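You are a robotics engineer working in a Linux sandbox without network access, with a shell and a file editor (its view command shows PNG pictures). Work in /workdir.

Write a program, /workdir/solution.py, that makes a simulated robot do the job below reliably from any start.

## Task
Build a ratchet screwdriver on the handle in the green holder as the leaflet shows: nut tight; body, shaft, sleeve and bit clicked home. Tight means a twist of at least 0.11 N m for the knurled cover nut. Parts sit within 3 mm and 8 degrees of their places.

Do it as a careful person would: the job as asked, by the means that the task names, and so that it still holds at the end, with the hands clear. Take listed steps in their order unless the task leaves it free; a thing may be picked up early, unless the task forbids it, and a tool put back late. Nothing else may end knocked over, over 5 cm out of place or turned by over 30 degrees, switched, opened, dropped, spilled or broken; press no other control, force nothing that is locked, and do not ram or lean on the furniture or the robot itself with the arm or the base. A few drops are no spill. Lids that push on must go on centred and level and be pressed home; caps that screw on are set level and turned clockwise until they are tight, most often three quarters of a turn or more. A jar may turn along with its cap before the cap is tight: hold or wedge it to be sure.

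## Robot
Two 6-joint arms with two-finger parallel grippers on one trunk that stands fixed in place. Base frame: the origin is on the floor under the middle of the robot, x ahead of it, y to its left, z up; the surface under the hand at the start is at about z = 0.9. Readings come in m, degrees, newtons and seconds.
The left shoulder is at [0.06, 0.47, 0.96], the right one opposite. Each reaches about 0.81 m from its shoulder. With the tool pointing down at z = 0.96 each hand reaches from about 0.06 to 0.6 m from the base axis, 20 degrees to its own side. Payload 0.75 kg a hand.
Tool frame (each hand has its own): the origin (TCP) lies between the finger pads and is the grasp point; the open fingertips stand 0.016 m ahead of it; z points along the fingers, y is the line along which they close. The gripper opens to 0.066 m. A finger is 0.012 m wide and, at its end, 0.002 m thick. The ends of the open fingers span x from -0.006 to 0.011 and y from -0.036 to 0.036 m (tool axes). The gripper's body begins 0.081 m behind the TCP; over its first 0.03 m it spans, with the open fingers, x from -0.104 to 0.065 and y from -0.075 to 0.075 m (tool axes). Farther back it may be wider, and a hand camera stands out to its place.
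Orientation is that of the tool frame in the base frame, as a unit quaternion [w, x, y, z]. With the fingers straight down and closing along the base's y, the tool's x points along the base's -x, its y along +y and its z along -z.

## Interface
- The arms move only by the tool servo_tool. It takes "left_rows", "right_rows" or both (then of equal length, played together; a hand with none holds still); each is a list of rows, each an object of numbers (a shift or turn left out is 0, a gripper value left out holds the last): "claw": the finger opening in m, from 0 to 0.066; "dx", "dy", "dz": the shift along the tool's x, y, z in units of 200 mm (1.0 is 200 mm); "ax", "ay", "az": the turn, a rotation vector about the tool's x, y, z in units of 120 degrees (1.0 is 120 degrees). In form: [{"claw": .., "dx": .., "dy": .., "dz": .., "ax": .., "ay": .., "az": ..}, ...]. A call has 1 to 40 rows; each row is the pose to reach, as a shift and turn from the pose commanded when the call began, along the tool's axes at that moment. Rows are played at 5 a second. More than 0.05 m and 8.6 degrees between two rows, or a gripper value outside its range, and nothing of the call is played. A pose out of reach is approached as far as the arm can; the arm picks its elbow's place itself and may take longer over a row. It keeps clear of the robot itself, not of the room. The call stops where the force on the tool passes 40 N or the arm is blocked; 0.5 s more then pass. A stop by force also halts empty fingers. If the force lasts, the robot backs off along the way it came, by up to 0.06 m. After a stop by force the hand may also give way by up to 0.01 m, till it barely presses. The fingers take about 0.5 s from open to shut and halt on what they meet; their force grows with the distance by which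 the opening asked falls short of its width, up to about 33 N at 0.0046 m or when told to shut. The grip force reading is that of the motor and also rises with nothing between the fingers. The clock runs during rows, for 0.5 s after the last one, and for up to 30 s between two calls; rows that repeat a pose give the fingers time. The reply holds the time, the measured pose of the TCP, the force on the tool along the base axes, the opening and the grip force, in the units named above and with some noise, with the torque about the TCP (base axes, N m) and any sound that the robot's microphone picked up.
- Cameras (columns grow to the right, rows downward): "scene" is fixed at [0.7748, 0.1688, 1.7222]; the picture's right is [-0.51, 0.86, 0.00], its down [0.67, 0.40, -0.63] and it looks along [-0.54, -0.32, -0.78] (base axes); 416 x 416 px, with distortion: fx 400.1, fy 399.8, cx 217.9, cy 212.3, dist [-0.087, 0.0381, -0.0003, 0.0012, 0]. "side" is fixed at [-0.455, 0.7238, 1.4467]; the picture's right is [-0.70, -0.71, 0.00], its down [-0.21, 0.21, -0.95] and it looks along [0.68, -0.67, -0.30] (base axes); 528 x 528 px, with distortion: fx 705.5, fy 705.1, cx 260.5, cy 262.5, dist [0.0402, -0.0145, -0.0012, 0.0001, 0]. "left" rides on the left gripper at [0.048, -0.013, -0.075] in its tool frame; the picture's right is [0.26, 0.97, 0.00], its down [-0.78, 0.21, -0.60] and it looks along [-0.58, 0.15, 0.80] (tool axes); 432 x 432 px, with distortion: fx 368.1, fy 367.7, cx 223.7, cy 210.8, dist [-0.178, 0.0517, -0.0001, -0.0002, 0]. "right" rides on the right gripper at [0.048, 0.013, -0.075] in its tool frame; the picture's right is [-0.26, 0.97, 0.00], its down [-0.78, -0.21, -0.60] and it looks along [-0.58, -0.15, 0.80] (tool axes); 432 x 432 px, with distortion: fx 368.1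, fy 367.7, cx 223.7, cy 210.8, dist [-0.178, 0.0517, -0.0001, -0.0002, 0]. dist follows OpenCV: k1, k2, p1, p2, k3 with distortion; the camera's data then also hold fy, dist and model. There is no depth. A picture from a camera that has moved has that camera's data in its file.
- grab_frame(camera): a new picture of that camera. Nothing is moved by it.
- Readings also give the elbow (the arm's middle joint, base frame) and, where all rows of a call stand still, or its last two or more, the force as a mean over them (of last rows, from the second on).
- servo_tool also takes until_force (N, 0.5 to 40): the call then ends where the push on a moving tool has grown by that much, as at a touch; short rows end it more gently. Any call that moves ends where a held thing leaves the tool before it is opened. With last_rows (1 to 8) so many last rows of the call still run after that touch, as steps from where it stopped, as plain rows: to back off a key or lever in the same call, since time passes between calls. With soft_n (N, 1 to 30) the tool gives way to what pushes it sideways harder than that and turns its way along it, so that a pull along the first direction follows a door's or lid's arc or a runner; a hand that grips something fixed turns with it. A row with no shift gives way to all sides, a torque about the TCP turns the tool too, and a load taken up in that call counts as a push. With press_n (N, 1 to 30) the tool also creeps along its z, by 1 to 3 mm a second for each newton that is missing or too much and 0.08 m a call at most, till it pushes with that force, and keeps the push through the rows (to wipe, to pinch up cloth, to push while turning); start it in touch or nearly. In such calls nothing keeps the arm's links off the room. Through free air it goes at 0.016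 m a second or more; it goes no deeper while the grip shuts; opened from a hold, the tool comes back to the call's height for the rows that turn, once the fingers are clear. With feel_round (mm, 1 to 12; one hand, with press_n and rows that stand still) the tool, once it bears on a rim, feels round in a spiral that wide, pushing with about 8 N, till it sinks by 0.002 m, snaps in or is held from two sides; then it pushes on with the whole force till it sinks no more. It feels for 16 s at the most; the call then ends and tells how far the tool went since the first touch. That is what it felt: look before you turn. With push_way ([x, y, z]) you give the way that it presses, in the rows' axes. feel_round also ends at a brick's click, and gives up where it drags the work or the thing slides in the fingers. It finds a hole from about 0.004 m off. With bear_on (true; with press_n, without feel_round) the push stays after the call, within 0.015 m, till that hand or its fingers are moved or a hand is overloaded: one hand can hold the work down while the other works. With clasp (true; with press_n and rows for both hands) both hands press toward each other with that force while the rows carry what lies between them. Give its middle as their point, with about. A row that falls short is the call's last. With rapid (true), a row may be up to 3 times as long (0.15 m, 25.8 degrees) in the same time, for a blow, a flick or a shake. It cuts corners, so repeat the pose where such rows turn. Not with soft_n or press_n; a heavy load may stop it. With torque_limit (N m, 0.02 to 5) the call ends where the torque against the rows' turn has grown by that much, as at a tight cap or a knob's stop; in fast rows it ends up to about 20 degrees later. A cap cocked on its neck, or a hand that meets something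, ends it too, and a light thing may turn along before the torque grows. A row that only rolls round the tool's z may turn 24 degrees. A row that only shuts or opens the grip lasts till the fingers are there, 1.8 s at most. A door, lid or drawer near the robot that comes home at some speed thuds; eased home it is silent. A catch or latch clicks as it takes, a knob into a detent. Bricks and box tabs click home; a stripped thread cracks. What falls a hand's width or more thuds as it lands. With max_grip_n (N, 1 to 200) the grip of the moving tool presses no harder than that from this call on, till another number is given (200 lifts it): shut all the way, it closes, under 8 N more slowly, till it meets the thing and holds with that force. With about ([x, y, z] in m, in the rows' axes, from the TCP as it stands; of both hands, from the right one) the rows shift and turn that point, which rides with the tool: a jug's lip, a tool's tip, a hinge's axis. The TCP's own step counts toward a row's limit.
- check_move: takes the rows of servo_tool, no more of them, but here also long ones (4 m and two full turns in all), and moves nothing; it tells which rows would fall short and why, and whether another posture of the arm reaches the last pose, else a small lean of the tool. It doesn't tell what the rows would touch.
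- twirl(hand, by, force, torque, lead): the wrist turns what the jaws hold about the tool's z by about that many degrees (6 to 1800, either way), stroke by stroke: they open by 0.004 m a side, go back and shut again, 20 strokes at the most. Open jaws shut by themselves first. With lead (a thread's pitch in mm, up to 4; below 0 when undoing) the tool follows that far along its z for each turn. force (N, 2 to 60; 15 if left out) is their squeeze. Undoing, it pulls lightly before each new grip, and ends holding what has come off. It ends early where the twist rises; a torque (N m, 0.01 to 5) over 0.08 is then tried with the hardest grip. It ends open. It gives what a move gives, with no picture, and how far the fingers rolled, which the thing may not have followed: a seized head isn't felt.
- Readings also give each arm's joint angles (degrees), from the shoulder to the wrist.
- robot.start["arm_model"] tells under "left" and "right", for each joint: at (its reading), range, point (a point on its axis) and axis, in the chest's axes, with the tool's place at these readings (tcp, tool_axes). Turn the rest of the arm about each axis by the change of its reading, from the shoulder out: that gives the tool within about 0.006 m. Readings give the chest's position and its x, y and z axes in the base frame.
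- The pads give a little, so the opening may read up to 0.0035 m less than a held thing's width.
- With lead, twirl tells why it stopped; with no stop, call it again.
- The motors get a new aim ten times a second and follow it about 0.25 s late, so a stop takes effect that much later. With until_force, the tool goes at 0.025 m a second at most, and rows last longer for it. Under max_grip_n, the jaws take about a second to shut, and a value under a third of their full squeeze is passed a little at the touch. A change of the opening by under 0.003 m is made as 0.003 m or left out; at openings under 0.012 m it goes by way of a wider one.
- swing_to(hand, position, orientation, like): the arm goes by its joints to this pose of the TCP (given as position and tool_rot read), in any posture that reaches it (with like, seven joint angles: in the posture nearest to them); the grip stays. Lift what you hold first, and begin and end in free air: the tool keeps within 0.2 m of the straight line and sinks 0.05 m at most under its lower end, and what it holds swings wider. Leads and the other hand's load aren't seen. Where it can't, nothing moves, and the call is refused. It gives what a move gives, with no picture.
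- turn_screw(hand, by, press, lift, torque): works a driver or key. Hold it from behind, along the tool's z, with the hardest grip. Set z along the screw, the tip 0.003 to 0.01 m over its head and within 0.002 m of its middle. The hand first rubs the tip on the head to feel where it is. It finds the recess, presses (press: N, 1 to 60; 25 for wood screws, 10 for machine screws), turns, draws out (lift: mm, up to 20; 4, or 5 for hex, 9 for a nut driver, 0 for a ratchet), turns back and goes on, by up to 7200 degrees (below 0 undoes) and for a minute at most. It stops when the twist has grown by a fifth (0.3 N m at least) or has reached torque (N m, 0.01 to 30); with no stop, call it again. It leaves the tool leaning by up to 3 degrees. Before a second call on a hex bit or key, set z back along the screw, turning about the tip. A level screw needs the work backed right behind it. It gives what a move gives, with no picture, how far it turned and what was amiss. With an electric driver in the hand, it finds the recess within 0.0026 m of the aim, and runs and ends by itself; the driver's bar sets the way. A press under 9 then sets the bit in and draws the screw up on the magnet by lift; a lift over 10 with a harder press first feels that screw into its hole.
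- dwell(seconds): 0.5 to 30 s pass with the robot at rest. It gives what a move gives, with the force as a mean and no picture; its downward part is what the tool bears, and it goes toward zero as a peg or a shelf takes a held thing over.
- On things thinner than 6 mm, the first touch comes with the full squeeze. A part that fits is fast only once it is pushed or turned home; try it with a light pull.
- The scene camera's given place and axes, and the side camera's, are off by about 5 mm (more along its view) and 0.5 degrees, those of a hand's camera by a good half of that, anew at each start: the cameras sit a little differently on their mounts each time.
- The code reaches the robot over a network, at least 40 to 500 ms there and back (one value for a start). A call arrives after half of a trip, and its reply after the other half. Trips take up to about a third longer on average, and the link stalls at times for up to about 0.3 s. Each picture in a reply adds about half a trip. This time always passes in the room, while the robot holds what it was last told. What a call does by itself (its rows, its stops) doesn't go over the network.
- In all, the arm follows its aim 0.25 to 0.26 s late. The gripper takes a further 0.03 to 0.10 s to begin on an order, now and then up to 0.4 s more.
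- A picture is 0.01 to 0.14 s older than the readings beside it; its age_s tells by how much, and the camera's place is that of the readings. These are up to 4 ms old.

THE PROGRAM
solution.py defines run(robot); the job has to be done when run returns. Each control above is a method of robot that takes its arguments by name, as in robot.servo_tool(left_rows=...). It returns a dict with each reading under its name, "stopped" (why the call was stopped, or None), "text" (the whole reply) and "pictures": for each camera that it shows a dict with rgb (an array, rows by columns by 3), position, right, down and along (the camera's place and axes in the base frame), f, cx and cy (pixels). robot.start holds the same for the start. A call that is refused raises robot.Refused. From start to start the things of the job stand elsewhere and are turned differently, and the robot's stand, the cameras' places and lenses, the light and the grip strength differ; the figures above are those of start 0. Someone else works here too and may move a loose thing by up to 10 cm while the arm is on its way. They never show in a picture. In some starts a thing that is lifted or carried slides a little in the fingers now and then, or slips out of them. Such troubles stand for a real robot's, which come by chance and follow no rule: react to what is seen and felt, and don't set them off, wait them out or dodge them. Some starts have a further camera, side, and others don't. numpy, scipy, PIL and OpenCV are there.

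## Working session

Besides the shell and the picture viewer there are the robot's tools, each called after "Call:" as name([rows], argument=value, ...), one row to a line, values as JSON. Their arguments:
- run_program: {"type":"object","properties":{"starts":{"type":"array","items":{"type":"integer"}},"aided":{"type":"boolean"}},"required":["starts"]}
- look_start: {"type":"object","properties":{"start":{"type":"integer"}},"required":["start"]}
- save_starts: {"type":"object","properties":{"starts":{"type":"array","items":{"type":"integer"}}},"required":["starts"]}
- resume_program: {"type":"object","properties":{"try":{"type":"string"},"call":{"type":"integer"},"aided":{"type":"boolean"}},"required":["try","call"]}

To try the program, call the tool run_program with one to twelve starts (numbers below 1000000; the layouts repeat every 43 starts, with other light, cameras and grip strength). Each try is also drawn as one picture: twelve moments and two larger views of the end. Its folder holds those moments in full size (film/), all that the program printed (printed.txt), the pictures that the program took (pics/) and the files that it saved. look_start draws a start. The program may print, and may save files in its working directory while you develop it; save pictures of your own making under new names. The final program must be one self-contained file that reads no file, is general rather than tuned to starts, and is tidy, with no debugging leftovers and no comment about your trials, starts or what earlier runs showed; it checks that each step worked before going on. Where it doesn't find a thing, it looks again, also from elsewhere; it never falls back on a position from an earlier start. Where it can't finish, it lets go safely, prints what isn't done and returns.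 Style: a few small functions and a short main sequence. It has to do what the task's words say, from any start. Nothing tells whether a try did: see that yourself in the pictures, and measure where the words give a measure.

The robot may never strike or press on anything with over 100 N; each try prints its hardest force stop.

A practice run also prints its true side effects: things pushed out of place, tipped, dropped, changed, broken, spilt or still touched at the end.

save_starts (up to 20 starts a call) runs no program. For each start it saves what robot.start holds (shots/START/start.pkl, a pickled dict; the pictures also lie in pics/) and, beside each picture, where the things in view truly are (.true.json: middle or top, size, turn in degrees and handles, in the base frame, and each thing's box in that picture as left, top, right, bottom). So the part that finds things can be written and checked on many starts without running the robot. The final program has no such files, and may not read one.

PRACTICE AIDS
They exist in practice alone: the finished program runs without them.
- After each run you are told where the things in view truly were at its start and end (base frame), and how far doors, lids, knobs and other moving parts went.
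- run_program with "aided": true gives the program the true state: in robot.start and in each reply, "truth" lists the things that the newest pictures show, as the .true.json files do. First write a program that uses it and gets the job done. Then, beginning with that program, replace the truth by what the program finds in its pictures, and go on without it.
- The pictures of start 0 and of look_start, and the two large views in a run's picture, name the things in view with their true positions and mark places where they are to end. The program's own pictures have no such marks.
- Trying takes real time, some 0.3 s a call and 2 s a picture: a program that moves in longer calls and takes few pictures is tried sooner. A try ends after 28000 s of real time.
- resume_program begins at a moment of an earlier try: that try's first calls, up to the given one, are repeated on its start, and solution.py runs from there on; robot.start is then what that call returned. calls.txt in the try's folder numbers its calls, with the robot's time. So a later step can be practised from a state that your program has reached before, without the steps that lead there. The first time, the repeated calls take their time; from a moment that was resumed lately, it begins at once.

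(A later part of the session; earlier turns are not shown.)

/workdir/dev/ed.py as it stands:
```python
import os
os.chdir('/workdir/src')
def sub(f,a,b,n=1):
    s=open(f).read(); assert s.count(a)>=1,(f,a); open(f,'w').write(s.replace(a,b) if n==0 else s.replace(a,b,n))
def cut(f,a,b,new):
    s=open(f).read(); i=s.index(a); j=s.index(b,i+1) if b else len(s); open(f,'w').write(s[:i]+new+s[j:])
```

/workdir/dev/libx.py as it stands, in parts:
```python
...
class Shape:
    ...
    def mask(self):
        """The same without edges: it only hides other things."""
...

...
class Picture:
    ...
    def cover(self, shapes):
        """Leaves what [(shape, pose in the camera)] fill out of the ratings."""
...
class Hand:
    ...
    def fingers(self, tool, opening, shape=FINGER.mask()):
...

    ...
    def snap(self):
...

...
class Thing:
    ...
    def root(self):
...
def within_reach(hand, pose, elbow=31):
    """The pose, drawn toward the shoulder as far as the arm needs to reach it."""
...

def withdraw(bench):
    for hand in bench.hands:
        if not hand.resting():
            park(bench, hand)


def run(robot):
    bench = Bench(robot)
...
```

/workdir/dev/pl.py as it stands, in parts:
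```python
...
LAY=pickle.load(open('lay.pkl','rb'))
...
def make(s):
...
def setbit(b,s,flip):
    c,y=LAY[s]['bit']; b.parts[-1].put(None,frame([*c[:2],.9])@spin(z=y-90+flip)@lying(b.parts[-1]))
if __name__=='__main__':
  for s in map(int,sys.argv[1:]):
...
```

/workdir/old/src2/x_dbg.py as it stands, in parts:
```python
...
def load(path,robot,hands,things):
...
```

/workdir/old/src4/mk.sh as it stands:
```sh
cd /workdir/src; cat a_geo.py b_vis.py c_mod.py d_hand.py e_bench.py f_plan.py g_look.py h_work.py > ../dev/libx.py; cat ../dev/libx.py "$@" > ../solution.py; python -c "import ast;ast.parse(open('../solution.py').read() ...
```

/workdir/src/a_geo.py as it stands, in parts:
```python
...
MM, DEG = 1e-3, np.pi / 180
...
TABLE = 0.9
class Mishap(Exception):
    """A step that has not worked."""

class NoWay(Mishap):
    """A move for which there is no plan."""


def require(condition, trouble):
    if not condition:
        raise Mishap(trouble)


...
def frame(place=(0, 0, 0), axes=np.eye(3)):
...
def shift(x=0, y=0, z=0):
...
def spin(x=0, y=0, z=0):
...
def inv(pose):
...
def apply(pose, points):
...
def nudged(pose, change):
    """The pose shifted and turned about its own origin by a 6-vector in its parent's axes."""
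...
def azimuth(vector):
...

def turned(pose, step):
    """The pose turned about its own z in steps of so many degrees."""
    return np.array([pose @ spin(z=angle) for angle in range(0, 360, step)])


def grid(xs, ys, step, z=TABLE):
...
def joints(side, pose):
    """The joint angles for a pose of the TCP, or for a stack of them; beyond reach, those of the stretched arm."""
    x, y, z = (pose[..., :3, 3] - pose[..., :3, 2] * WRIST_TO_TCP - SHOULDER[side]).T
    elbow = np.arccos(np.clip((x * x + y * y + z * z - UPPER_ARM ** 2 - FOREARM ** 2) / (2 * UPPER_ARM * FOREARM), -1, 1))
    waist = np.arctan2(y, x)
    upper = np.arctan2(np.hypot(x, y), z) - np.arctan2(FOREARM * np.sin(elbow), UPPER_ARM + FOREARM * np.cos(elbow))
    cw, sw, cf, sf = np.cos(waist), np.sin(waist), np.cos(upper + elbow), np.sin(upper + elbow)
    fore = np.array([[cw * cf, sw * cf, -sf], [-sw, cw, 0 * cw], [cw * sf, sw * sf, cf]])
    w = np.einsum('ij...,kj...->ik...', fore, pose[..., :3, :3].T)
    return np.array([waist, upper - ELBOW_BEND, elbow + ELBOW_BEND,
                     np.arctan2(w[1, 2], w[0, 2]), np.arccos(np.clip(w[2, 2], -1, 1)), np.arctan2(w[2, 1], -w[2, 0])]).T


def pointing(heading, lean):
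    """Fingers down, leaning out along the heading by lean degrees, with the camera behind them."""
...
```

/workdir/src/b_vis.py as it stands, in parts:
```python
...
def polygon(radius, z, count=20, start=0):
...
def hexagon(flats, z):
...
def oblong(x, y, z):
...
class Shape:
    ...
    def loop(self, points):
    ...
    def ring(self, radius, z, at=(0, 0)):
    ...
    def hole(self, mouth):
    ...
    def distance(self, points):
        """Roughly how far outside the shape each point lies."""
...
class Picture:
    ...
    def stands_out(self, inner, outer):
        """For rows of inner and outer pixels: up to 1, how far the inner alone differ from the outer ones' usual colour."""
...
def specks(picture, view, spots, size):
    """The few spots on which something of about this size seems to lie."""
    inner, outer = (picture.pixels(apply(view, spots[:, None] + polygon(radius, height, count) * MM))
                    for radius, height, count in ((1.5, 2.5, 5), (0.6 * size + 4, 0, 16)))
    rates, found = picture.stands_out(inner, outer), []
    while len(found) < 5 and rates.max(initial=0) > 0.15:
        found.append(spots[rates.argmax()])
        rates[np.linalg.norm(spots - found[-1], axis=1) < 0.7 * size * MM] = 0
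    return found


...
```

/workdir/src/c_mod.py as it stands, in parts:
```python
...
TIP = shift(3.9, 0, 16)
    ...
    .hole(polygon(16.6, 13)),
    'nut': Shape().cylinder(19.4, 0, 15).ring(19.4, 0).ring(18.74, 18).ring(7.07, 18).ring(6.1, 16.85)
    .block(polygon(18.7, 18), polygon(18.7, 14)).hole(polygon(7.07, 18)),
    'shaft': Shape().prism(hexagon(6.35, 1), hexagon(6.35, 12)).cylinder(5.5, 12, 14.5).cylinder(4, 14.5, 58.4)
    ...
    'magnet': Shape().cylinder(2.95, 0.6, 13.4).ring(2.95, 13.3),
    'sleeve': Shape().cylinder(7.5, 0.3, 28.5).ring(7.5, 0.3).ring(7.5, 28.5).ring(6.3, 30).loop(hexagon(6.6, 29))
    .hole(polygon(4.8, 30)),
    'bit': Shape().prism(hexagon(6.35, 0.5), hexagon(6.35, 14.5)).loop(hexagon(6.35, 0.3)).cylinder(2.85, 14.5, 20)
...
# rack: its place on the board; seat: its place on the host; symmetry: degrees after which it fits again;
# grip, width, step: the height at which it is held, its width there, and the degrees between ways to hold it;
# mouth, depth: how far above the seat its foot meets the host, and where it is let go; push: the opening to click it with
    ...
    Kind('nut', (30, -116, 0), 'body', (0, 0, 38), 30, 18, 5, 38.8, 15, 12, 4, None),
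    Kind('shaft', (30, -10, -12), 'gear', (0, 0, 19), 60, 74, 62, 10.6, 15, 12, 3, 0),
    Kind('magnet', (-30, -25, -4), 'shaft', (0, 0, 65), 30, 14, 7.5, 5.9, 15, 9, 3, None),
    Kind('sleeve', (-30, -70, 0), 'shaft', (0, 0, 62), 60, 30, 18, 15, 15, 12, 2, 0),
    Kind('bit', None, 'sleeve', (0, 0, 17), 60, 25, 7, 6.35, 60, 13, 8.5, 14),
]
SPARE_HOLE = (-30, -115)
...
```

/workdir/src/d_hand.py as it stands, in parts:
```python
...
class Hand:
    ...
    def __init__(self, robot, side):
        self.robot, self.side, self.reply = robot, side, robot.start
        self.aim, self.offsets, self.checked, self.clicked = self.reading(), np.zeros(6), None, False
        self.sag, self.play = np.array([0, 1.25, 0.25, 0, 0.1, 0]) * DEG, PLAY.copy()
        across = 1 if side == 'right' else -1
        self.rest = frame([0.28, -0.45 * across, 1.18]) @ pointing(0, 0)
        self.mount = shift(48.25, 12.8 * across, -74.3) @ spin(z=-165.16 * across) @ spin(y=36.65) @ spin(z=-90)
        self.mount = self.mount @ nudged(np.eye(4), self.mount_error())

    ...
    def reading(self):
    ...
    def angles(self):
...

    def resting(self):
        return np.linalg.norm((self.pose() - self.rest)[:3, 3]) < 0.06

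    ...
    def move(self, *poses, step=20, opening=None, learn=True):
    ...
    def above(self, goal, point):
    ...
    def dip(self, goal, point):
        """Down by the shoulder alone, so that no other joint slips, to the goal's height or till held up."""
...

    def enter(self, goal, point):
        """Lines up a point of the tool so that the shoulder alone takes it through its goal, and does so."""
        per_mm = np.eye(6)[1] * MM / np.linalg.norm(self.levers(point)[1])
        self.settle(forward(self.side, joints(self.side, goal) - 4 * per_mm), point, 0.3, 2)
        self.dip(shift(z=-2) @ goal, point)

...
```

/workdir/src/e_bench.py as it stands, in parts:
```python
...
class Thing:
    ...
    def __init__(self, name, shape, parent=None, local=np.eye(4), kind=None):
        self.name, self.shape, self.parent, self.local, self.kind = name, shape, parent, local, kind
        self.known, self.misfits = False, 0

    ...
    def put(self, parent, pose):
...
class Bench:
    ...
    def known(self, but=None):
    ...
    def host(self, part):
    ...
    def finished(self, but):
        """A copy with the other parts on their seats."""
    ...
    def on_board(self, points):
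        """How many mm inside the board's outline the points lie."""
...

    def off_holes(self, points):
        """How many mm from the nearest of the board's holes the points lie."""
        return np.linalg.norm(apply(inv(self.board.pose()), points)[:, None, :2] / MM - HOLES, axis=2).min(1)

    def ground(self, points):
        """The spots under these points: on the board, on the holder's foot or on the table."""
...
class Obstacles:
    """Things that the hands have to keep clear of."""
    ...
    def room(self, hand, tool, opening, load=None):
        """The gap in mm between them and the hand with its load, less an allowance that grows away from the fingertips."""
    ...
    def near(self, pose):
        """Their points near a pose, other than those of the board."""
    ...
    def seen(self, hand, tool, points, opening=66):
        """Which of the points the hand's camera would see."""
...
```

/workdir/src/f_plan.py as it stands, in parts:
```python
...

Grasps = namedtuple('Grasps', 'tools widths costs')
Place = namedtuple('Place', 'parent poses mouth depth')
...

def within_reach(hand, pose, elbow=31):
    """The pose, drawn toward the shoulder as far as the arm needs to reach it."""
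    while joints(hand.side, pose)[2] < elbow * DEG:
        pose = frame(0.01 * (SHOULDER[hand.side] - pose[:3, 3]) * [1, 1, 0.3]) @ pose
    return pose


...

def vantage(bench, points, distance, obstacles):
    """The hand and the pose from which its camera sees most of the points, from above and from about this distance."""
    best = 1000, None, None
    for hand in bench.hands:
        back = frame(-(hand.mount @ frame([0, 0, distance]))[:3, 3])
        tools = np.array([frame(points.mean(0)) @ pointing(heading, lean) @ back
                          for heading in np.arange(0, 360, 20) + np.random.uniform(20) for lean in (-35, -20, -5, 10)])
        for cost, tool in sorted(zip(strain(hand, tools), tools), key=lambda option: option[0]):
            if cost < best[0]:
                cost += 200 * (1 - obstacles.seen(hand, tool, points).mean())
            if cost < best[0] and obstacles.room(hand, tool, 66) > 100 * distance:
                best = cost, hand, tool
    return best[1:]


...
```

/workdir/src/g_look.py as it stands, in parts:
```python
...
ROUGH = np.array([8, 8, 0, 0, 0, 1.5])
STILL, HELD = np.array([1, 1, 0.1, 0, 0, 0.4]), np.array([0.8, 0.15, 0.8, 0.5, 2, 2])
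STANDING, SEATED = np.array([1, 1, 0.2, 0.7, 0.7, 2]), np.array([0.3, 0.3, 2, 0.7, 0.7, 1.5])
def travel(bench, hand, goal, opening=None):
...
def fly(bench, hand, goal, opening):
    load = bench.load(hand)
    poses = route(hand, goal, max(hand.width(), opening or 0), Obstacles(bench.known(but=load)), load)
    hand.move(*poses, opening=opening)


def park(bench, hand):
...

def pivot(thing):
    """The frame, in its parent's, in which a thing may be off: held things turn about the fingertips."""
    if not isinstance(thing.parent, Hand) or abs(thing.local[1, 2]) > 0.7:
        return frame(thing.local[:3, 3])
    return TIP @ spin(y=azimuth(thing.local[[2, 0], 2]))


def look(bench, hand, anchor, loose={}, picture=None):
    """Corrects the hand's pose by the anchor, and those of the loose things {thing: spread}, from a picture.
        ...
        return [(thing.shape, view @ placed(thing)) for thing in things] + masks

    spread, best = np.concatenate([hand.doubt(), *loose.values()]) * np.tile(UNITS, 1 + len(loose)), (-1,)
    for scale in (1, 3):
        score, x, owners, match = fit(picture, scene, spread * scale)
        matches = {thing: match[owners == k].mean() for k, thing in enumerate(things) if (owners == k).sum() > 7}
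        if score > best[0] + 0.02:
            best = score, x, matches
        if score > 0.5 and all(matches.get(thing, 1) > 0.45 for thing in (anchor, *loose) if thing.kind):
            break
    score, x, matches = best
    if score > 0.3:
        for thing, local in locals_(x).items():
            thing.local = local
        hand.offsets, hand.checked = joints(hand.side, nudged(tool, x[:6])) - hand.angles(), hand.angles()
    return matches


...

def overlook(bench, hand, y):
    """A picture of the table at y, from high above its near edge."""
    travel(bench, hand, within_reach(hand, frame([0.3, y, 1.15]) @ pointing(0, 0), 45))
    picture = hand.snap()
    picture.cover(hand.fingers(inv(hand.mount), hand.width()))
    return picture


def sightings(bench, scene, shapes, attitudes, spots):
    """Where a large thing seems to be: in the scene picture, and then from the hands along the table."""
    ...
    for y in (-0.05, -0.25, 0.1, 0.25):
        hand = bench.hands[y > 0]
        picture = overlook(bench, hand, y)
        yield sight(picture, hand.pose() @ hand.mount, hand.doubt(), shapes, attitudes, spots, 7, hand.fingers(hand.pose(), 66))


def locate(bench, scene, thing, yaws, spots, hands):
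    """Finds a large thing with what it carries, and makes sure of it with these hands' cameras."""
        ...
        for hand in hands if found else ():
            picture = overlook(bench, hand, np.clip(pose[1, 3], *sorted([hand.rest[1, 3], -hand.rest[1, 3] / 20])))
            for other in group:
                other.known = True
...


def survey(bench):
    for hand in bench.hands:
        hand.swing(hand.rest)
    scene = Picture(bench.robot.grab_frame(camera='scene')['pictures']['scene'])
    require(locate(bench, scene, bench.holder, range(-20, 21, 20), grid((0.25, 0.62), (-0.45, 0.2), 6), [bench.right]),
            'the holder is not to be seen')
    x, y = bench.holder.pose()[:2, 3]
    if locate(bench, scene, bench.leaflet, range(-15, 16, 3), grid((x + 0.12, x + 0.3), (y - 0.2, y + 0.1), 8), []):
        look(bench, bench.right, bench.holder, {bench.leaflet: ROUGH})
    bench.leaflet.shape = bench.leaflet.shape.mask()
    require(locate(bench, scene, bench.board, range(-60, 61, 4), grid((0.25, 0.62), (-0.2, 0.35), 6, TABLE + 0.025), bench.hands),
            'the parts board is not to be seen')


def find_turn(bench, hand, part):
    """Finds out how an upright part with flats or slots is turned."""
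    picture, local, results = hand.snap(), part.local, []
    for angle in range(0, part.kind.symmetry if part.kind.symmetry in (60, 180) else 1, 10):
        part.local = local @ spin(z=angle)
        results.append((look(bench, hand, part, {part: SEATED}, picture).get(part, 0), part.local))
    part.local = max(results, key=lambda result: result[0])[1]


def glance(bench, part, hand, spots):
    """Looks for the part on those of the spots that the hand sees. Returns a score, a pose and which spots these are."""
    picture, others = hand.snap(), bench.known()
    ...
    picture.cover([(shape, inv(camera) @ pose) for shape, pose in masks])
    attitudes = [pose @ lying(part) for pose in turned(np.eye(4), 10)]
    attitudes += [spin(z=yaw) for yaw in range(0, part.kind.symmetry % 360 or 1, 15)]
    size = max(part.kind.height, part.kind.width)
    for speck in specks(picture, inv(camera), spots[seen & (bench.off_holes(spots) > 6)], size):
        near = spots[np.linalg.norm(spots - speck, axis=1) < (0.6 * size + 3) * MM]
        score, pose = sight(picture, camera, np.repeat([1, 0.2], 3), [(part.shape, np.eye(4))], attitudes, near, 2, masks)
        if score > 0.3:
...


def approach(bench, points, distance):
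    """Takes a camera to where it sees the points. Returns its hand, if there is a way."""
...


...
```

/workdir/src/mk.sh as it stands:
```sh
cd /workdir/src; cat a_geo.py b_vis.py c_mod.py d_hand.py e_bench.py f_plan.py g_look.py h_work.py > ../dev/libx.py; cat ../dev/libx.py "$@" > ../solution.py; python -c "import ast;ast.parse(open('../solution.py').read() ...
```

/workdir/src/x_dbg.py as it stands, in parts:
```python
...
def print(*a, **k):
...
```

```bash
cd /workdir/src; PYTHONPATH=../dev python - <<'E'
from ed import *
cut('a_geo.py','class NoWay','def require','')
sub('a_geo.py','''def turned(pose, step):''','''def upright(pose):
    return pose[2, 2] > 0.7


def turned(pose, step):''')
sub('b_vis.py','''    """The few spots on which something of about this size seems to lie."""
''','''    """The few spots on which something of about this size seems to lie."""
    spots = spots[::len(spots) // 30000 + 1]
''')
sub('b_vis.py','''    rates, found = picture.stands_out(inner, outer), []
''','''    rates, found = picture.stands_out(inner, outer) if len(spots) else np.zeros(0), []
''')
sub('c_mod.py',".ring(7.07, 18).ring(6.1, 16.85)\n",".ring(7.07, 18).ring(6.1, 16.85).ring(16.3, 0)\n")
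sub('c_mod.py',"""loop(hexagon(6.6, 29))
    .hole(polygon(4.8, 30)),""","""loop(hexagon(6.6, 29))
    .ring(5.6, 0).hole(polygon(4.8, 30)),""")
sub('c_mod.py',"60, 74, 62, 10.6, 15, 12, 3, 0)","60, 74, 28, 10.6, 15, 12, 3, 0)")
sub('c_mod.py',"60, 25, 7, 6.35, 60, 13, 8.5, 14)","60, 25, 12, 6.35, 60, 13, 6, 14)")
sub('c_mod.py',"# grip, width, step: the height at which it is held, its width there,","# grip, width, step: the height at which it is held, its width from there up,")
sub('d_hand.py',"""        self.aim, self.offsets, self.checked, self.clicked = self.reading(), np.zeros(6), None, False
""","""        self.aim, self.clicked = self.reading(), False
        self.offsets, self.checked, self.memory = np.zeros(6), None, []
""")
sub('d_hand.py','''    def resting(self):''','''    def correct(self, pose):
        """Takes this, which the camera has shown, for its true pose."""
        self.offsets, self.checked = joints(self.side, pose) - self.angles(), self.angles()
        self.memory.append((self.checked, self.offsets))

    def recall(self, pose):
        """Takes up the correction from the posture that was most like that of this pose."""
        if self.memory:
            self.offsets = min(self.memory, key=lambda entry: abs(entry[0] - joints(self.side, pose)).sum())[1]

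    def resting(self):''')
sub('d_hand.py','''    def enter(self, goal, point):''','''    def touch(self, point):
        """Down in short steps till held up."""
        for _ in range(8):
            self.dip(goal := shift(z=-3) @ self.pose(), point)
            if self.above(goal, point) > 1.8:
                break

    def enter(self, goal, point):''')
sub('e_bench.py',"self.known, self.misfits = False, 0","self.known, self.misfits, self.width = False, 0, 0")
sub('e_bench.py','''    def off_holes(self''','''    def footing(self, pose):
        """What carries a loose part in this pose: the board, or else nothing."""
        return self.board if pose[2, 3] > TABLE + 0.02 and self.on_board(pose[:3, 3]) > -10 else None

    def off_holes(self''')
cut('f_plan.py','Grasps = namedtuple','def within_reach','''# picks, holds: the tool's poses in the part's frame, before and after the fingers have shut and so turned the part square
Grasps = namedtuple('Grasps', 'picks holds widths costs')
# onward: for a stand, [(hand, grasps with the cost of the rest of the way, obstacles)]
Place = namedtuple('Place', 'parent poses mouth depth onward', defaults=(0, 0, ()))
Move = namedtuple('Move', 'cost hand pick hold width place target', defaults=[None] * 6)
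RELAY = 50
CORNERS = np.c_[np.r_[oblong(0, 24, -81) - [105, 0, 0], oblong(66, 24, -68), oblong(32, 75, -72)] * MM, np.ones(12)].T


def strain(hand, tools):
    """How awkward the poses are for the arm and its camera; 1000 and more is too awkward."""
    _, shoulder, elbow, twist, pitch, roll = joints(hand.side, shift(z=25) @ tools).T / DEG
    beyond = np.max([33 - elbow, elbow - 165, shoulder - 62, 20 - pitch, pitch - 120, abs(roll) - 158, abs(twist) - 150,
                     8 - ((tools[..., 2, :] @ CORNERS).min(-1).T - TABLE) / MM, 100 * tools[..., 2, 2].T + 30], axis=0)
    view = np.arccos(-(tools @ hand.mount)[..., 2, 2].T) / DEG
    return (np.maximum(0, 62 - elbow) + 0.05 * abs(roll) + 0.1 * abs(twist) + 0.4 * abs(view - 45)
            + 0.5 * np.maximum(0, view - 58) + 2 * np.maximum(0, beyond + 10) + 1000 * (beyond > 0)).T


def crowding(room):
    return 8 * max(0, 2.5 - room) + 1000 * (room < -0.8)


def lying(part):
    """The part's pose as it lies along x, with its middle over the origin."""
    roll = -azimuth(part.local[2]) if isinstance(part.parent, Hand) else 90 * part.name.startswith('pawl')
    pose = spin(y=90 + 5.5 * (part.name == 'body')) @ shift(z=-part.kind.height / 2) @ spin(z=roll)
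    return frame([0, 0, -apply(pose, part.shape.skin)[:, 2].min()]) @ pose


def grasps(part, pose):
    """The ways to take the part as it stands, lies or stands on its head in this pose."""
    kind, high, sites = part.kind, 0.72 * part.kind.height, []
    if abs(pose[2, 2]) > 0.7:
        level = shift(z=kind.grip) if upright(pose) else shift(z=high) @ spin(x=180)
        sites = [(site, site, kind.width, 0) for site in turned(pose @ level, kind.step)]
    else:
        width, middle, floor = max(kind.width, 7.5), kind.height / 2, apply(pose, part.shape.skin)[:, 2].min()
        holds = [(kind.grip, 0, 0, 0, width, 0), (high, 0, 0, 0, width, 10)]
        holds += [(middle, skew, 0, 0, width * 1.1 + 0.25 * abs(skew), 30 + abs(skew)) for skew in (-35, -18, 18, 35)]
        holds += [(middle, 90, 90, aside, kind.height, 30 + 4 * abs(aside)) for aside in (-2.5, 0, 2.5) if kind.height < 32]
        for (along, before, after, aside, across, cost), heading, side in product(holds, (0, 180), (0, 15, -15)):
            site = frame((pose @ shift(z=along))[:3, 3]) @ spin(z=azimuth(pose[:, 2]) + heading)
            sink = min((site[2, 3] - floor) / MM - 1.2 - abs(side) / 12, 3)
            sites.append((*(site @ spin(z=skew) @ shift(x=aside, z=-sink) @ spin(x=side) for skew in (before, after)),
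                          across, cost + abs(side)))
    leans = np.array([pointing(0, lean) @ inv(TIP @ shift(x=np.clip(lean / 10, -4.5, 4.5))) for lean in range(-50, 61, 5)])
    return Grasps(*(np.vstack([inv(pose) @ site[k] @ leans for site in sites]) for k in (0, 1)),
                  *(np.repeat([site[k] for site in sites], len(leans)) for k in (2, 3)))


def only(ways, chosen):
    return Grasps(*(column[chosen] for column in ways))


def square(ways):
    """Those of the ways in which the fingers close straight across the part's axis."""
    return only(ways, abs(ways.picks[:, 2, 1]) < 0.1)


def watchful(hand, ways):
    """Those of the ways in which the camera sees, from aslant above, the spot under the part's foot."""
    eyes = ways.holds @ hand.mount
    spot = np.linalg.inv(eyes) @ [0, 0, -8 * MM, 1]
    return square(only(ways, (abs(spot[:, 1]) < 0.52 * spot[:, 2]) & (abs(eyes[:, 2, 2] + 0.6) < 0.3)))


def costs(hand, ways, poses):
    return ways.costs + strain(hand, poses[:, None] @ ways.holds)


def usable(hand, ways, poses, obstacles, gap):
    """Those of the ways that suit the part in one of these poses, with what that costs added."""
    table = ways.costs + strain(hand, poses[:, None] @ ways.picks)
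    for row, k in np.argwhere(table < 1000):
        table[row, k] += crowding(obstacles.room(hand, poses[row] @ ways.picks[k], ways.widths[k] + gap))
    return only(ways._replace(costs=table.min(0)), table.min(0) < 1000)


def rests(place):
    """For each pose of a place, a column of the least that the way on from there can cost."""
    tables = [RELAY + costs(hand, ways, place.poses) for hand, ways, _ in place.onward]
    return np.hstack(tables or [np.zeros((len(place.poses), 1))]).min(1, initial=1000, keepdims=True)


def easiest(hand, ways, place, obstacles, limit=1000):
    """The easiest of the ways to hold the part at the place; it has no hand if none costs less than the limit."""
    poses, rest, best = shift(z=place.depth) @ place.poses, rests(place), Move(limit)
    if rest.min(initial=1000) + ways.costs.min(initial=1000) >= limit:
        return best
    table = costs(hand, ways, poses) + rest
    for count, (row, k) in enumerate(zip(*np.unravel_index(np.argsort(table, axis=None)[:4000], table.shape))):
        if table[row, k] + 0.1 * count >= best.cost:
            break
        cost = table[row, k] + crowding(obstacles.room(hand, poses[row] @ ways.holds[k], ways.widths[k] + 6))
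        if cost < best.cost and place.onward:
            cost += RELAY - rest[row, 0] + min(easiest(other, next_ways, Place(None, place.poses[[row]]), later).cost
                                               for other, next_ways, later in place.onward)
        if cost < best.cost:
            best = Move(cost, hand, ways.picks[k], ways.holds[k], ways.widths[k], place, place.poses[row])
    return best


def stand(bench, part, attitude, obstacles):
    """The free places round the holder and on the board where the part can be set down in this attitude."""
    (x, y), poses = bench.holder.pose()[:2, 3], [np.zeros((0, 4, 4))]
    spots = bench.ground(grid((x - 0.085, x + 0.05), (y - 0.15, 0.12), 20))
    for spot, turning in product(spots, turned(np.eye(4), 20) @ attitude):
        pose = frame(spot) @ turning
        points = apply(pose, part.shape.skin)
        foot = points[points[:, 2] < spot[2] + 2 * MM]
        if (min(bench.on_board(foot).min(), bench.off_holes(foot).min() - 4) > 5 if bench.footing(pose)
                else bench.on_board(points).max() < -10):
            if part.shape.distance(apply(inv(pose), obstacles.near(pose))).min(initial=1) > 8 * MM:
                poses.append(pose[None])
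    return Place(None, np.vstack(poses))


def spare_hole(bench):
    return Place(bench.board, turned(bench.board.pose() @ shift(*SPARE_HOLE, -8), 30), 8, 2)


def next_move(bench, part, later=None):
    """The easiest move of the part to its seat, or else to a stand from which it gets there, now or on the later bench.

    Parts go to their seats from upright; what lies is stood up first, and what stands on its head is laid down before that."""
    kind, source, later, right = part.kind, part.pose(), later or bench, bench.right
    now, then = Obstacles(bench.known(but=part)), Obstacles(later.known(but=part))
    seat = Place(bench.host(part), turned(later.seat(part), kind.symmetry), kind.mouth, kind.depth)
    moves = [easiest(right, usable(right, watchful(right, grasps(part, source)), source[None], then, 9), seat, then)]
    if moves[0].cost < RELAY + 10:
        return moves[0]
    last = usable(right, watchful(right, grasps(part, np.eye(4))), shift(z=kind.depth) @ seat.poses, then, 6)
    standing = spare_hole(bench) if kind.name == 'shaft' else stand(bench, part, np.eye(4), now)
    standing, raising = standing._replace(onward=[(right, last, then)]), square(grasps(part, lying(part)))
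    onward = [(hand, raising._replace(costs=(costs(hand, raising, standing.poses) + rests(standing)).min(0, initial=1000)), then)
              for hand in bench.hands]
    ways = {hand: usable(hand, grasps(part, source), source[None], now, 9) for hand in bench.hands}
    for place, hand in product((standing, stand(bench, part, lying(part), now)._replace(onward=onward)), bench.hands):
        moves.append(easiest(hand, ways[hand], place, now, min(move.cost for move in moves)))
    return min(moves, key=lambda move: move.cost)


''')
cut('f_plan.py','def vantage',None,'''def vantage(bench, points, distance, leans, obstacles):
    """The hand and the pose from which its camera sees most of the points, from above and from this distance."""
    best = 1000, None, None
    for hand in bench.hands:
        back = frame(-(hand.mount @ frame([0, 0, distance]))[:3, 3])
        tools = np.array([frame(points.mean(0)) @ pointing(heading, lean) @ back
                          for heading in np.arange(0, 360, 20) + np.random.uniform(20) for lean in leans])
        for cost, tool in sorted(zip(strain(hand, tools), tools), key=lambda option: option[0]):
            if cost < best[0]:
                cost += 200 * (1 - obstacles.seen(hand, tool, points).mean())
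            if cost < best[0] and obstacles.room(hand, tool, 66) > 70 * distance:
                best = cost, hand, tool
    return best[1:]
''')
E
cat > ../dev/pl2.py <<'E'
from pl import *
def desc(m,src):
    lean=lambda t:np.arccos(-t[2,2])/DEG*np.sign(-t[2,0])
    return f"{m.hand.side[0].upper()}{m.cost:.0f}/{lean(src@m.pick):.0f}"+(f">{lean(m.target@m.hold):.0f}" if src[2,2]<.7 else '')+('' if m.place.mouth else ('b' if m.target[2,3]>.92 else 't')+('' if upright(m.target) else '_'))+('E' if abs(m.hold[2,1])>.7 else '')+('S' if abs(m.hold-m.pick).max()>1e-6 else '')
def chain(b,p):
    out=[]
    for k in range(5):
        m=next_move(b,p)
        if not m.hand: out.append('NONE'); break
        out.append(desc(m,p.pose())); p.put(m.place.parent or b.footing(m.target),m.target)
        if p.parent is b.host(p): break
    p.parent,p.local=b.host(p),shift(*p.kind.seat)
    return ','.join(out)
def early(b):
    p=b.parts[-1]; later=b.finished(p); late=next_move(later,p)
    if late.cost<250: return 'late%.0f'%late.cost
    m=next_move(b,p,later)
    if m.cost+RELAY>late.cost: return 'late%.0f/%.0f'%(late.cost,m.cost)
    d='%.0f:'%late.cost+desc(m,p.pose()); p.put(b.footing(m.target),m.target); return d
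if __name__=='__main__':
  for s in map(int,sys.argv[2:]):
    if s not in LAY or LAY[s]['board'] is None or LAY[s]['bit'] is None: continue
    b=make(s); t0=time.time(); setbit(b,s,0); e=early(b)
    if sys.argv[1]=='bit':
        for p in b.parts[:-1]: p.parent,p.local=b.host(p),shift(*p.kind.seat)
    line=[chain(b,p) for p in (b.parts[-1:] if sys.argv[1]=='bit' else b.parts)]
    print(s,' '.join(line[:-1]),'|',e,line[-1],'%.0fs'%(time.time()-t0),flush=True)
E
sh mk.sh x_dbg.py; cd ../dev; nproc; (for g in "0 1 2" "5 10 12" "3 8 14"; do OMP_NUM_THREADS=1 timeout 550 python pl2.py all $g & done; wait)
```

```text
2
3 L71/25t,R4/10 L68/10b,R13/10 L77/20t,R12/0 L77/20t,R12/0 L63/15b,R8/10 R35/25 R7/15 R43/35 R42/25 R11/20 | late66 R66/25>-65 60s
0 L55/10t,R2/10 L63/10t,R12/10 L66/10t,R11/0 L67/10t,R11/0 L56/10t,R4/10 R42/30 R11/20 R51/35 R46/30 R13/20 | 321:R269/0>0t_E R68/25>-65 86s
5 L69/20t,R9/15 L78/15t,R20/15 L90/10b,R31/25 L82/10b,R23/25 L71/15t,R14/20 R66/35 R28/25 L70/10,R18/25 R70/35 R37/35 | late372/398 L372/35>35b_S,L154/-45>45t,R40/30 125s
8 L61/10t,R8/15 L65/10t,R12/10 L75/10t,R18/15 L75/10t,R18/15 L60/10t,R5/10 R78/35 R35/35 L87/25,R19/25 R80/35 R36/30 | late249 R249/10>10t_,R70/25>-65 127s
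1 L58/15t,R3/10 L66/10t,R12/10 L77/15t,R15/10 R62/30 L60/15t,R5/10 R44/25 R18/25 R46/35 R38/20 R10/20 | late263/263 R263/25>25t_,R69/25>-65 139s
10 L65/15t,R9/15 L72/10t,R20/15 L87/10t,R30/20 L78/10t,R21/20 L66/10t,R14/20 L93/10t,R18/15 R42/35 L81/10,R29/30 L94/5b,R39/30 R47/35 | late305/341 L305/0>0b_E,L155/-45>45t,R40/30 106s
2 R56/35 R45/35 R49/25 R24/20 R55/35 R19/15 R2/10 R17/20 R15/10 R2/10 | late208 R208/-25>65bS,R5/10 26s
14 L70/20b,R8/15 L75/10b,R23/20 L87/10b,R27/20 L84/10b,R25/25 R62/35 R23/15 R2/10 R25/25 R28/15 R11/20 | late309/309 R309/-15>-15b_E,R66/25>-65 83s
12 L78/10b,R25/25 L83/20b,R23/15 L80/20b,R14/10 L80/20b,R14/10 L65/20b,R4/10 R37/25 R6/15 R48/35 R45/30 R12/20 | late68 R68/25>-65 49s
```

```bash
cd /workdir/src; PYTHONPATH=../dev python - <<'E'
from ed import *
sub('f_plan.py',"""    eyes = ways.holds @ hand.mount
    spot = np.linalg.inv(eyes) @ [0, 0, -8 * MM, 1]
    return square(only(ways, (abs(spot[:, 1]) < 0.52 * spot[:, 2]) & (abs(eyes[:, 2, 2] + 0.6) < 0.3)))
""","""    eyes = ways.holds @ hand.mount
    spot = np.linalg.inv(eyes) @ [0, 0, -8 * MM, 1]
    return square(only(ways, (abs(spot[:, 1]) < 0.52 * spot[:, 2]) & (eyes[:, 2, 2] > -0.9) & (ways.holds[:, 2, 2] < -0.8)))
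""")
E
sh mk.sh x_dbg.py; cd ../dev; OMP_NUM_THREADS=1 python -m cProfile -s cumtime pl2.py bit 3 2>&1 | head -30 | cut -c1-130
```

```text
3  | late145 R145/40>-50b,R11/20 13s
         2027787 function calls (2012708 primitive calls) in 13.651 seconds

   Ordered by: cumulative time

   ncalls  tottime  percall  cumtime  percall filename:lineno(function)
    380/1    0.005    0.000   13.652   13.652 {built-in method builtins.exec}
        1    0.000    0.000   13.652   13.652 pl2.py:1(<module>)
        3    0.007    0.002   13.170    4.390 libx.py:937(next_move)
        1    0.000    0.000    6.733    6.733 pl2.py:5(chain)
        1    0.000    0.000    6.438    6.438 pl2.py:14(early)
       27    0.350    0.013    6.378    0.236 libx.py:882(costs)
       36    1.198    0.033    6.034    0.168 libx.py:824(strain)
     2129    1.219    0.001    4.494    0.002 libx.py:104(joints)
       17    0.002    0.000    4.102    0.241 libx.py:894(rests)
   190901    4.093    0.000    4.093    0.000 {method 'reduce' of 'numpy.ufunc' objects}
    13/11    0.002    0.000    4.020    0.365 libx.py:900(easiest)
        9    0.018    0.002    3.918    0.435 libx.py:886(usable)
     2293    0.469    0.000    3.891    0.002 libx.py:781(room)
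     2129    0.002    0.000    2.892    0.001 einsumfunc.py:1057(einsum)
     2129    2.890    0.001    2.890    0.001 {built-in method numpy._core._multiarray_umath.c_einsum}
    79163    0.030    0.000    2.856    0.000 {method 'max' of 'numpy.ndarray' objects}
    79205    0.018    0.000    2.826    0.000 _methods.py:41(_amax)
        4    0.085    0.021    2.774    0.693 libx.py:918(stand)
    23617    0.592    0.000    2.455    0.000 libx.py:211(distance)
     8966    0.233    0.000    1.287    0.000 libx.py:799(near)
       56    0.003    0.000    1.137    0.020 __init__.py:1(<module>)
    16744    0.171    0.000    0.550    0.000 libx.py:783(least)
    59113    0.024    0.000    0.535    0.000 {method 'min' of 'numpy.ndarray' objects}
    59155    0.014    0.000    0.512    0.000 _methods.py:45(_amin)
```

```bash
cd /workdir/src; PYTHONPATH=../dev python - <<'E'
from ed import *
sub('a_geo.py',"fore, pose[..., :3, :3].T)","fore, pose[..., :3, :3].T.copy())")
sub('g_look.py',"""    load = bench.load(hand)
    poses = route""","""    load = bench.load(hand)
    hand.recall(goal)
    poses = route""")
sub('g_look.py',"""for thing in (anchor, *loose) if thing.kind):""","""for thing in (anchor, *loose) if thing.parent):""")
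sub('g_look.py',"""        hand.offsets, hand.checked = joints(hand.side, nudged(tool, x[:6])) - hand.angles(), hand.angles()
    return matches
""","""        if any(match > 0.45 for thing, match in matches.items() if thing.parent is not hand):
            hand.correct(nudged(tool, x[:6]))
    return matches


def look_among(bench, hand, anchor, part, spread, candidates, picture):
    \"\"\"Looks at the part in whichever of the candidate poses suits the picture best; the first is the likeliest.\"\"\"
    results = []
    for part.local in candidates:
        results.append((look(bench, hand, anchor, {part: spread}, picture).get(part, 0) + 0.02 * (not results), part.local))
    part.local = max(results, key=lambda result: result[0])[1]
    return look(bench, hand, anchor, {part: spread}, picture)


def watch(bench, hand, anchor, part, spread):
    \"\"\"Looks at what is under the held part and at the part, which may have slid or swung in the fingers.\"\"\"
    picture, local, about = hand.snap(), part.local, pivot(part)
    matches = look(bench, hand, anchor, {part: spread}, picture)
    if matches.get(part, 1) > 0.47:
        return matches
    slides = [about @ spin(y=swing) @ shift(z=-slide) @ inv(about) @ local for slide in range(-4, 13, 4) for swing in (-12, 0, 12)]
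    return look_among(bench, hand, anchor, part, HELD, [part.local, *slides], picture)
""")
cut('g_look.py','def overlook','def sightings','''def overlook(bench, hand, spot):
    """A picture of the table toward a spot, from high above its near edge."""
    y = np.clip(spot[1], *sorted([hand.rest[1, 3], -hand.rest[1, 3] / 20]))
    place = within_reach(hand, frame([0.3, y, 1.15]) @ pointing(0, 0), 45)[:3, 3]
    travel(bench, hand, frame(place) @ pointing(azimuth(spot[:2] - place[:2] + [0.12, 0]), 0))
    picture = hand.snap()
    picture.cover(hand.fingers(inv(hand.mount), hand.width()))
    return picture


''')
sub('g_look.py',"picture = overlook(bench, hand, y)","picture = overlook(bench, hand, np.array([0.45, y]))")
sub('g_look.py',"picture = overlook(bench, hand, np.clip(pose[1, 3], *sorted([hand.rest[1, 3], -hand.rest[1, 3] / 20])))","picture = overlook(bench, hand, pose[:2, 3])")
cut('g_look.py','def survey','def glance','''def survey(bench):
    """Finds those of the large things whose places aren't known."""
    withdraw(bench)
    scene = Picture(bench.robot.grab_frame(camera='scene')['pictures']['scene'])
    if not bench.holder.known:
        require(locate(bench, scene, bench.holder, range(-20, 21, 20), grid((0.25, 0.62), (-0.45, 0.2), 6), [bench.right]),
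                'the holder is not to be seen')
    x, y = bench.holder.pose()[:2, 3]
    if not bench.leaflet.known:
        if locate(bench, scene, bench.leaflet, range(-15, 16, 3), grid((x + 0.12, x + 0.3), (y - 0.2, y + 0.1), 8), []):
            look(bench, bench.right, bench.holder, {bench.leaflet: ROUGH})
            bench.leaflet.shape = bench.leaflet.shape.mask()
    require(locate(bench, scene, bench.board, range(-60, 61, 4), grid((0.25, 0.62), (-0.2, 0.35), 6, TABLE + 0.025), bench.hands),
            'the parts board is not to be seen')


def attitudes(part):
    """The ways in which the part may rest on the origin."""
    standing = list(turned(np.eye(4), 15)[:part.kind.symmetry % 360 // 15 or 1])
    if part.name in ('body', 'gear', 'nut', 'sleeve'):
        standing += [pose @ spin(x=180) @ shift(z=-part.kind.height) for pose in standing]
    return standing + list(turned(np.eye(4), 10) @ lying(part))


''')
cut('g_look.py',"    attitudes = [pose @ lying(part)","    size = max(","")
sub('g_look.py',"[(part.shape, np.eye(4))], attitudes, near","[(part.shape, np.eye(4))], attitudes(part), near")
cut('g_look.py','def approach',None,'''def approach(bench, points, distance, leans=(-5, 5, 15, 25)):
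    """Takes a camera to where it sees the points, from this distance or else from farther. Returns its hand, if any."""
    for share in (1, 1.25, 1.6):
        hand, tool = vantage(bench, points, distance * share, leans, Obstacles(bench.known()))
        if hand:
            travel(bench, hand, tool, 66)
            return hand


def verify(bench, hand, part):
    """Whether the hand's camera shows the part about where it should be; this also finds out how it is turned."""
    angles = range(0, part.kind.symmetry, 10) if part.kind.symmetry in (60, 180) and upright(part.pose()) else [0]
    part.known, picture = True, hand.snap()
    look(bench, hand, part.root(), {part: STANDING * 2 + SEATED}, picture)
    matches = look_among(bench, hand, part.root(), part, SEATED, [part.local @ spin(z=angle) for angle in angles], picture)
    part.known = bool(matches.get(part, 0) > 0.47)
    if part.parent is bench.board and not part.known:
        bench.board.known = matches.get(bench.board, 1) > 0.35
    return part.known


def still_there(bench, part):
    hand = approach(bench, part.points(), 0.15)
    return hand and verify(bench, hand, part)


def confirm(bench, part, pose, spots):
    """Whether the part, which seems to lie loose in this pose, shows there from close by."""
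    points = apply(pose, part.shape.skin)
    if hand := approach(bench, points, 0.15):
        score, pose, _ = glance(bench, part, hand, spots[np.linalg.norm((spots - points.mean(0))[:, :2], axis=1) < 0.025])
        if score > 0.75:
            part.put(bench.footing(pose), pose)
            return verify(bench, hand, part)


def find(bench, part):
    """Searches the table and the board for a part, beginning where it was last."""
    lost = part.local[:3, 3].any()
    if lost and still_there(bench, part):
        return
    if not bench.board.known:
        survey(bench)
        require(False, 'the parts board has been moved')
    x, y = bench.holder.pose()[:2, 3]
    spots = bench.ground(grid((x - 0.135, x + 0.21), (y - 0.34, 0.42), 2))
    last = part.pose() if lost else (bench.board.pose() + bench.holder.pose()) / 2
    chances = 1 / (1 + (np.linalg.norm((spots - last[:3, 3])[:, :2], axis=1) / 0.12) ** 3)
    for _ in range(25):
        likeliest = spots[np.random.choice(len(spots), 300, p=chances / chances.sum())]
        near = np.linalg.norm(likeliest[:, None] - likeliest, axis=2) < 0.09
        points = likeliest[near[near.sum(1).argmax()]]
        chances[np.linalg.norm(spots - points.mean(0), axis=1) < 0.09] *= 0.7
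        if hand := approach(bench, points + [0, 0, 3 * MM], 0.27, (-35, -20, -5, 10)):
            score, pose, seen = glance(bench, part, hand, spots)
            chances[seen] *= 0.05
            if score > 0.65 and confirm(bench, part, pose, spots):
                return
    raise Mishap(f'the {part.name} is not to be seen')
''')
sub('g_look.py','''def pivot(thing):''','''def withdraw(bench):
    for hand in bench.hands:
        if not hand.resting():
            park(bench, hand)


def pivot(thing):''')
E
sh mk.sh x_dbg.py; cd ../dev; (OMP_NUM_THREADS=1 python pl2.py bit $(seq 0 19) > /tmp/p1.txt 2>&1 &) ; (OMP_NUM_THREADS=1 python pl2.py bit $(seq 20 39) > /tmp/p2.txt 2>&1 &) ; sleep 1; echo started
```

```text
started
```

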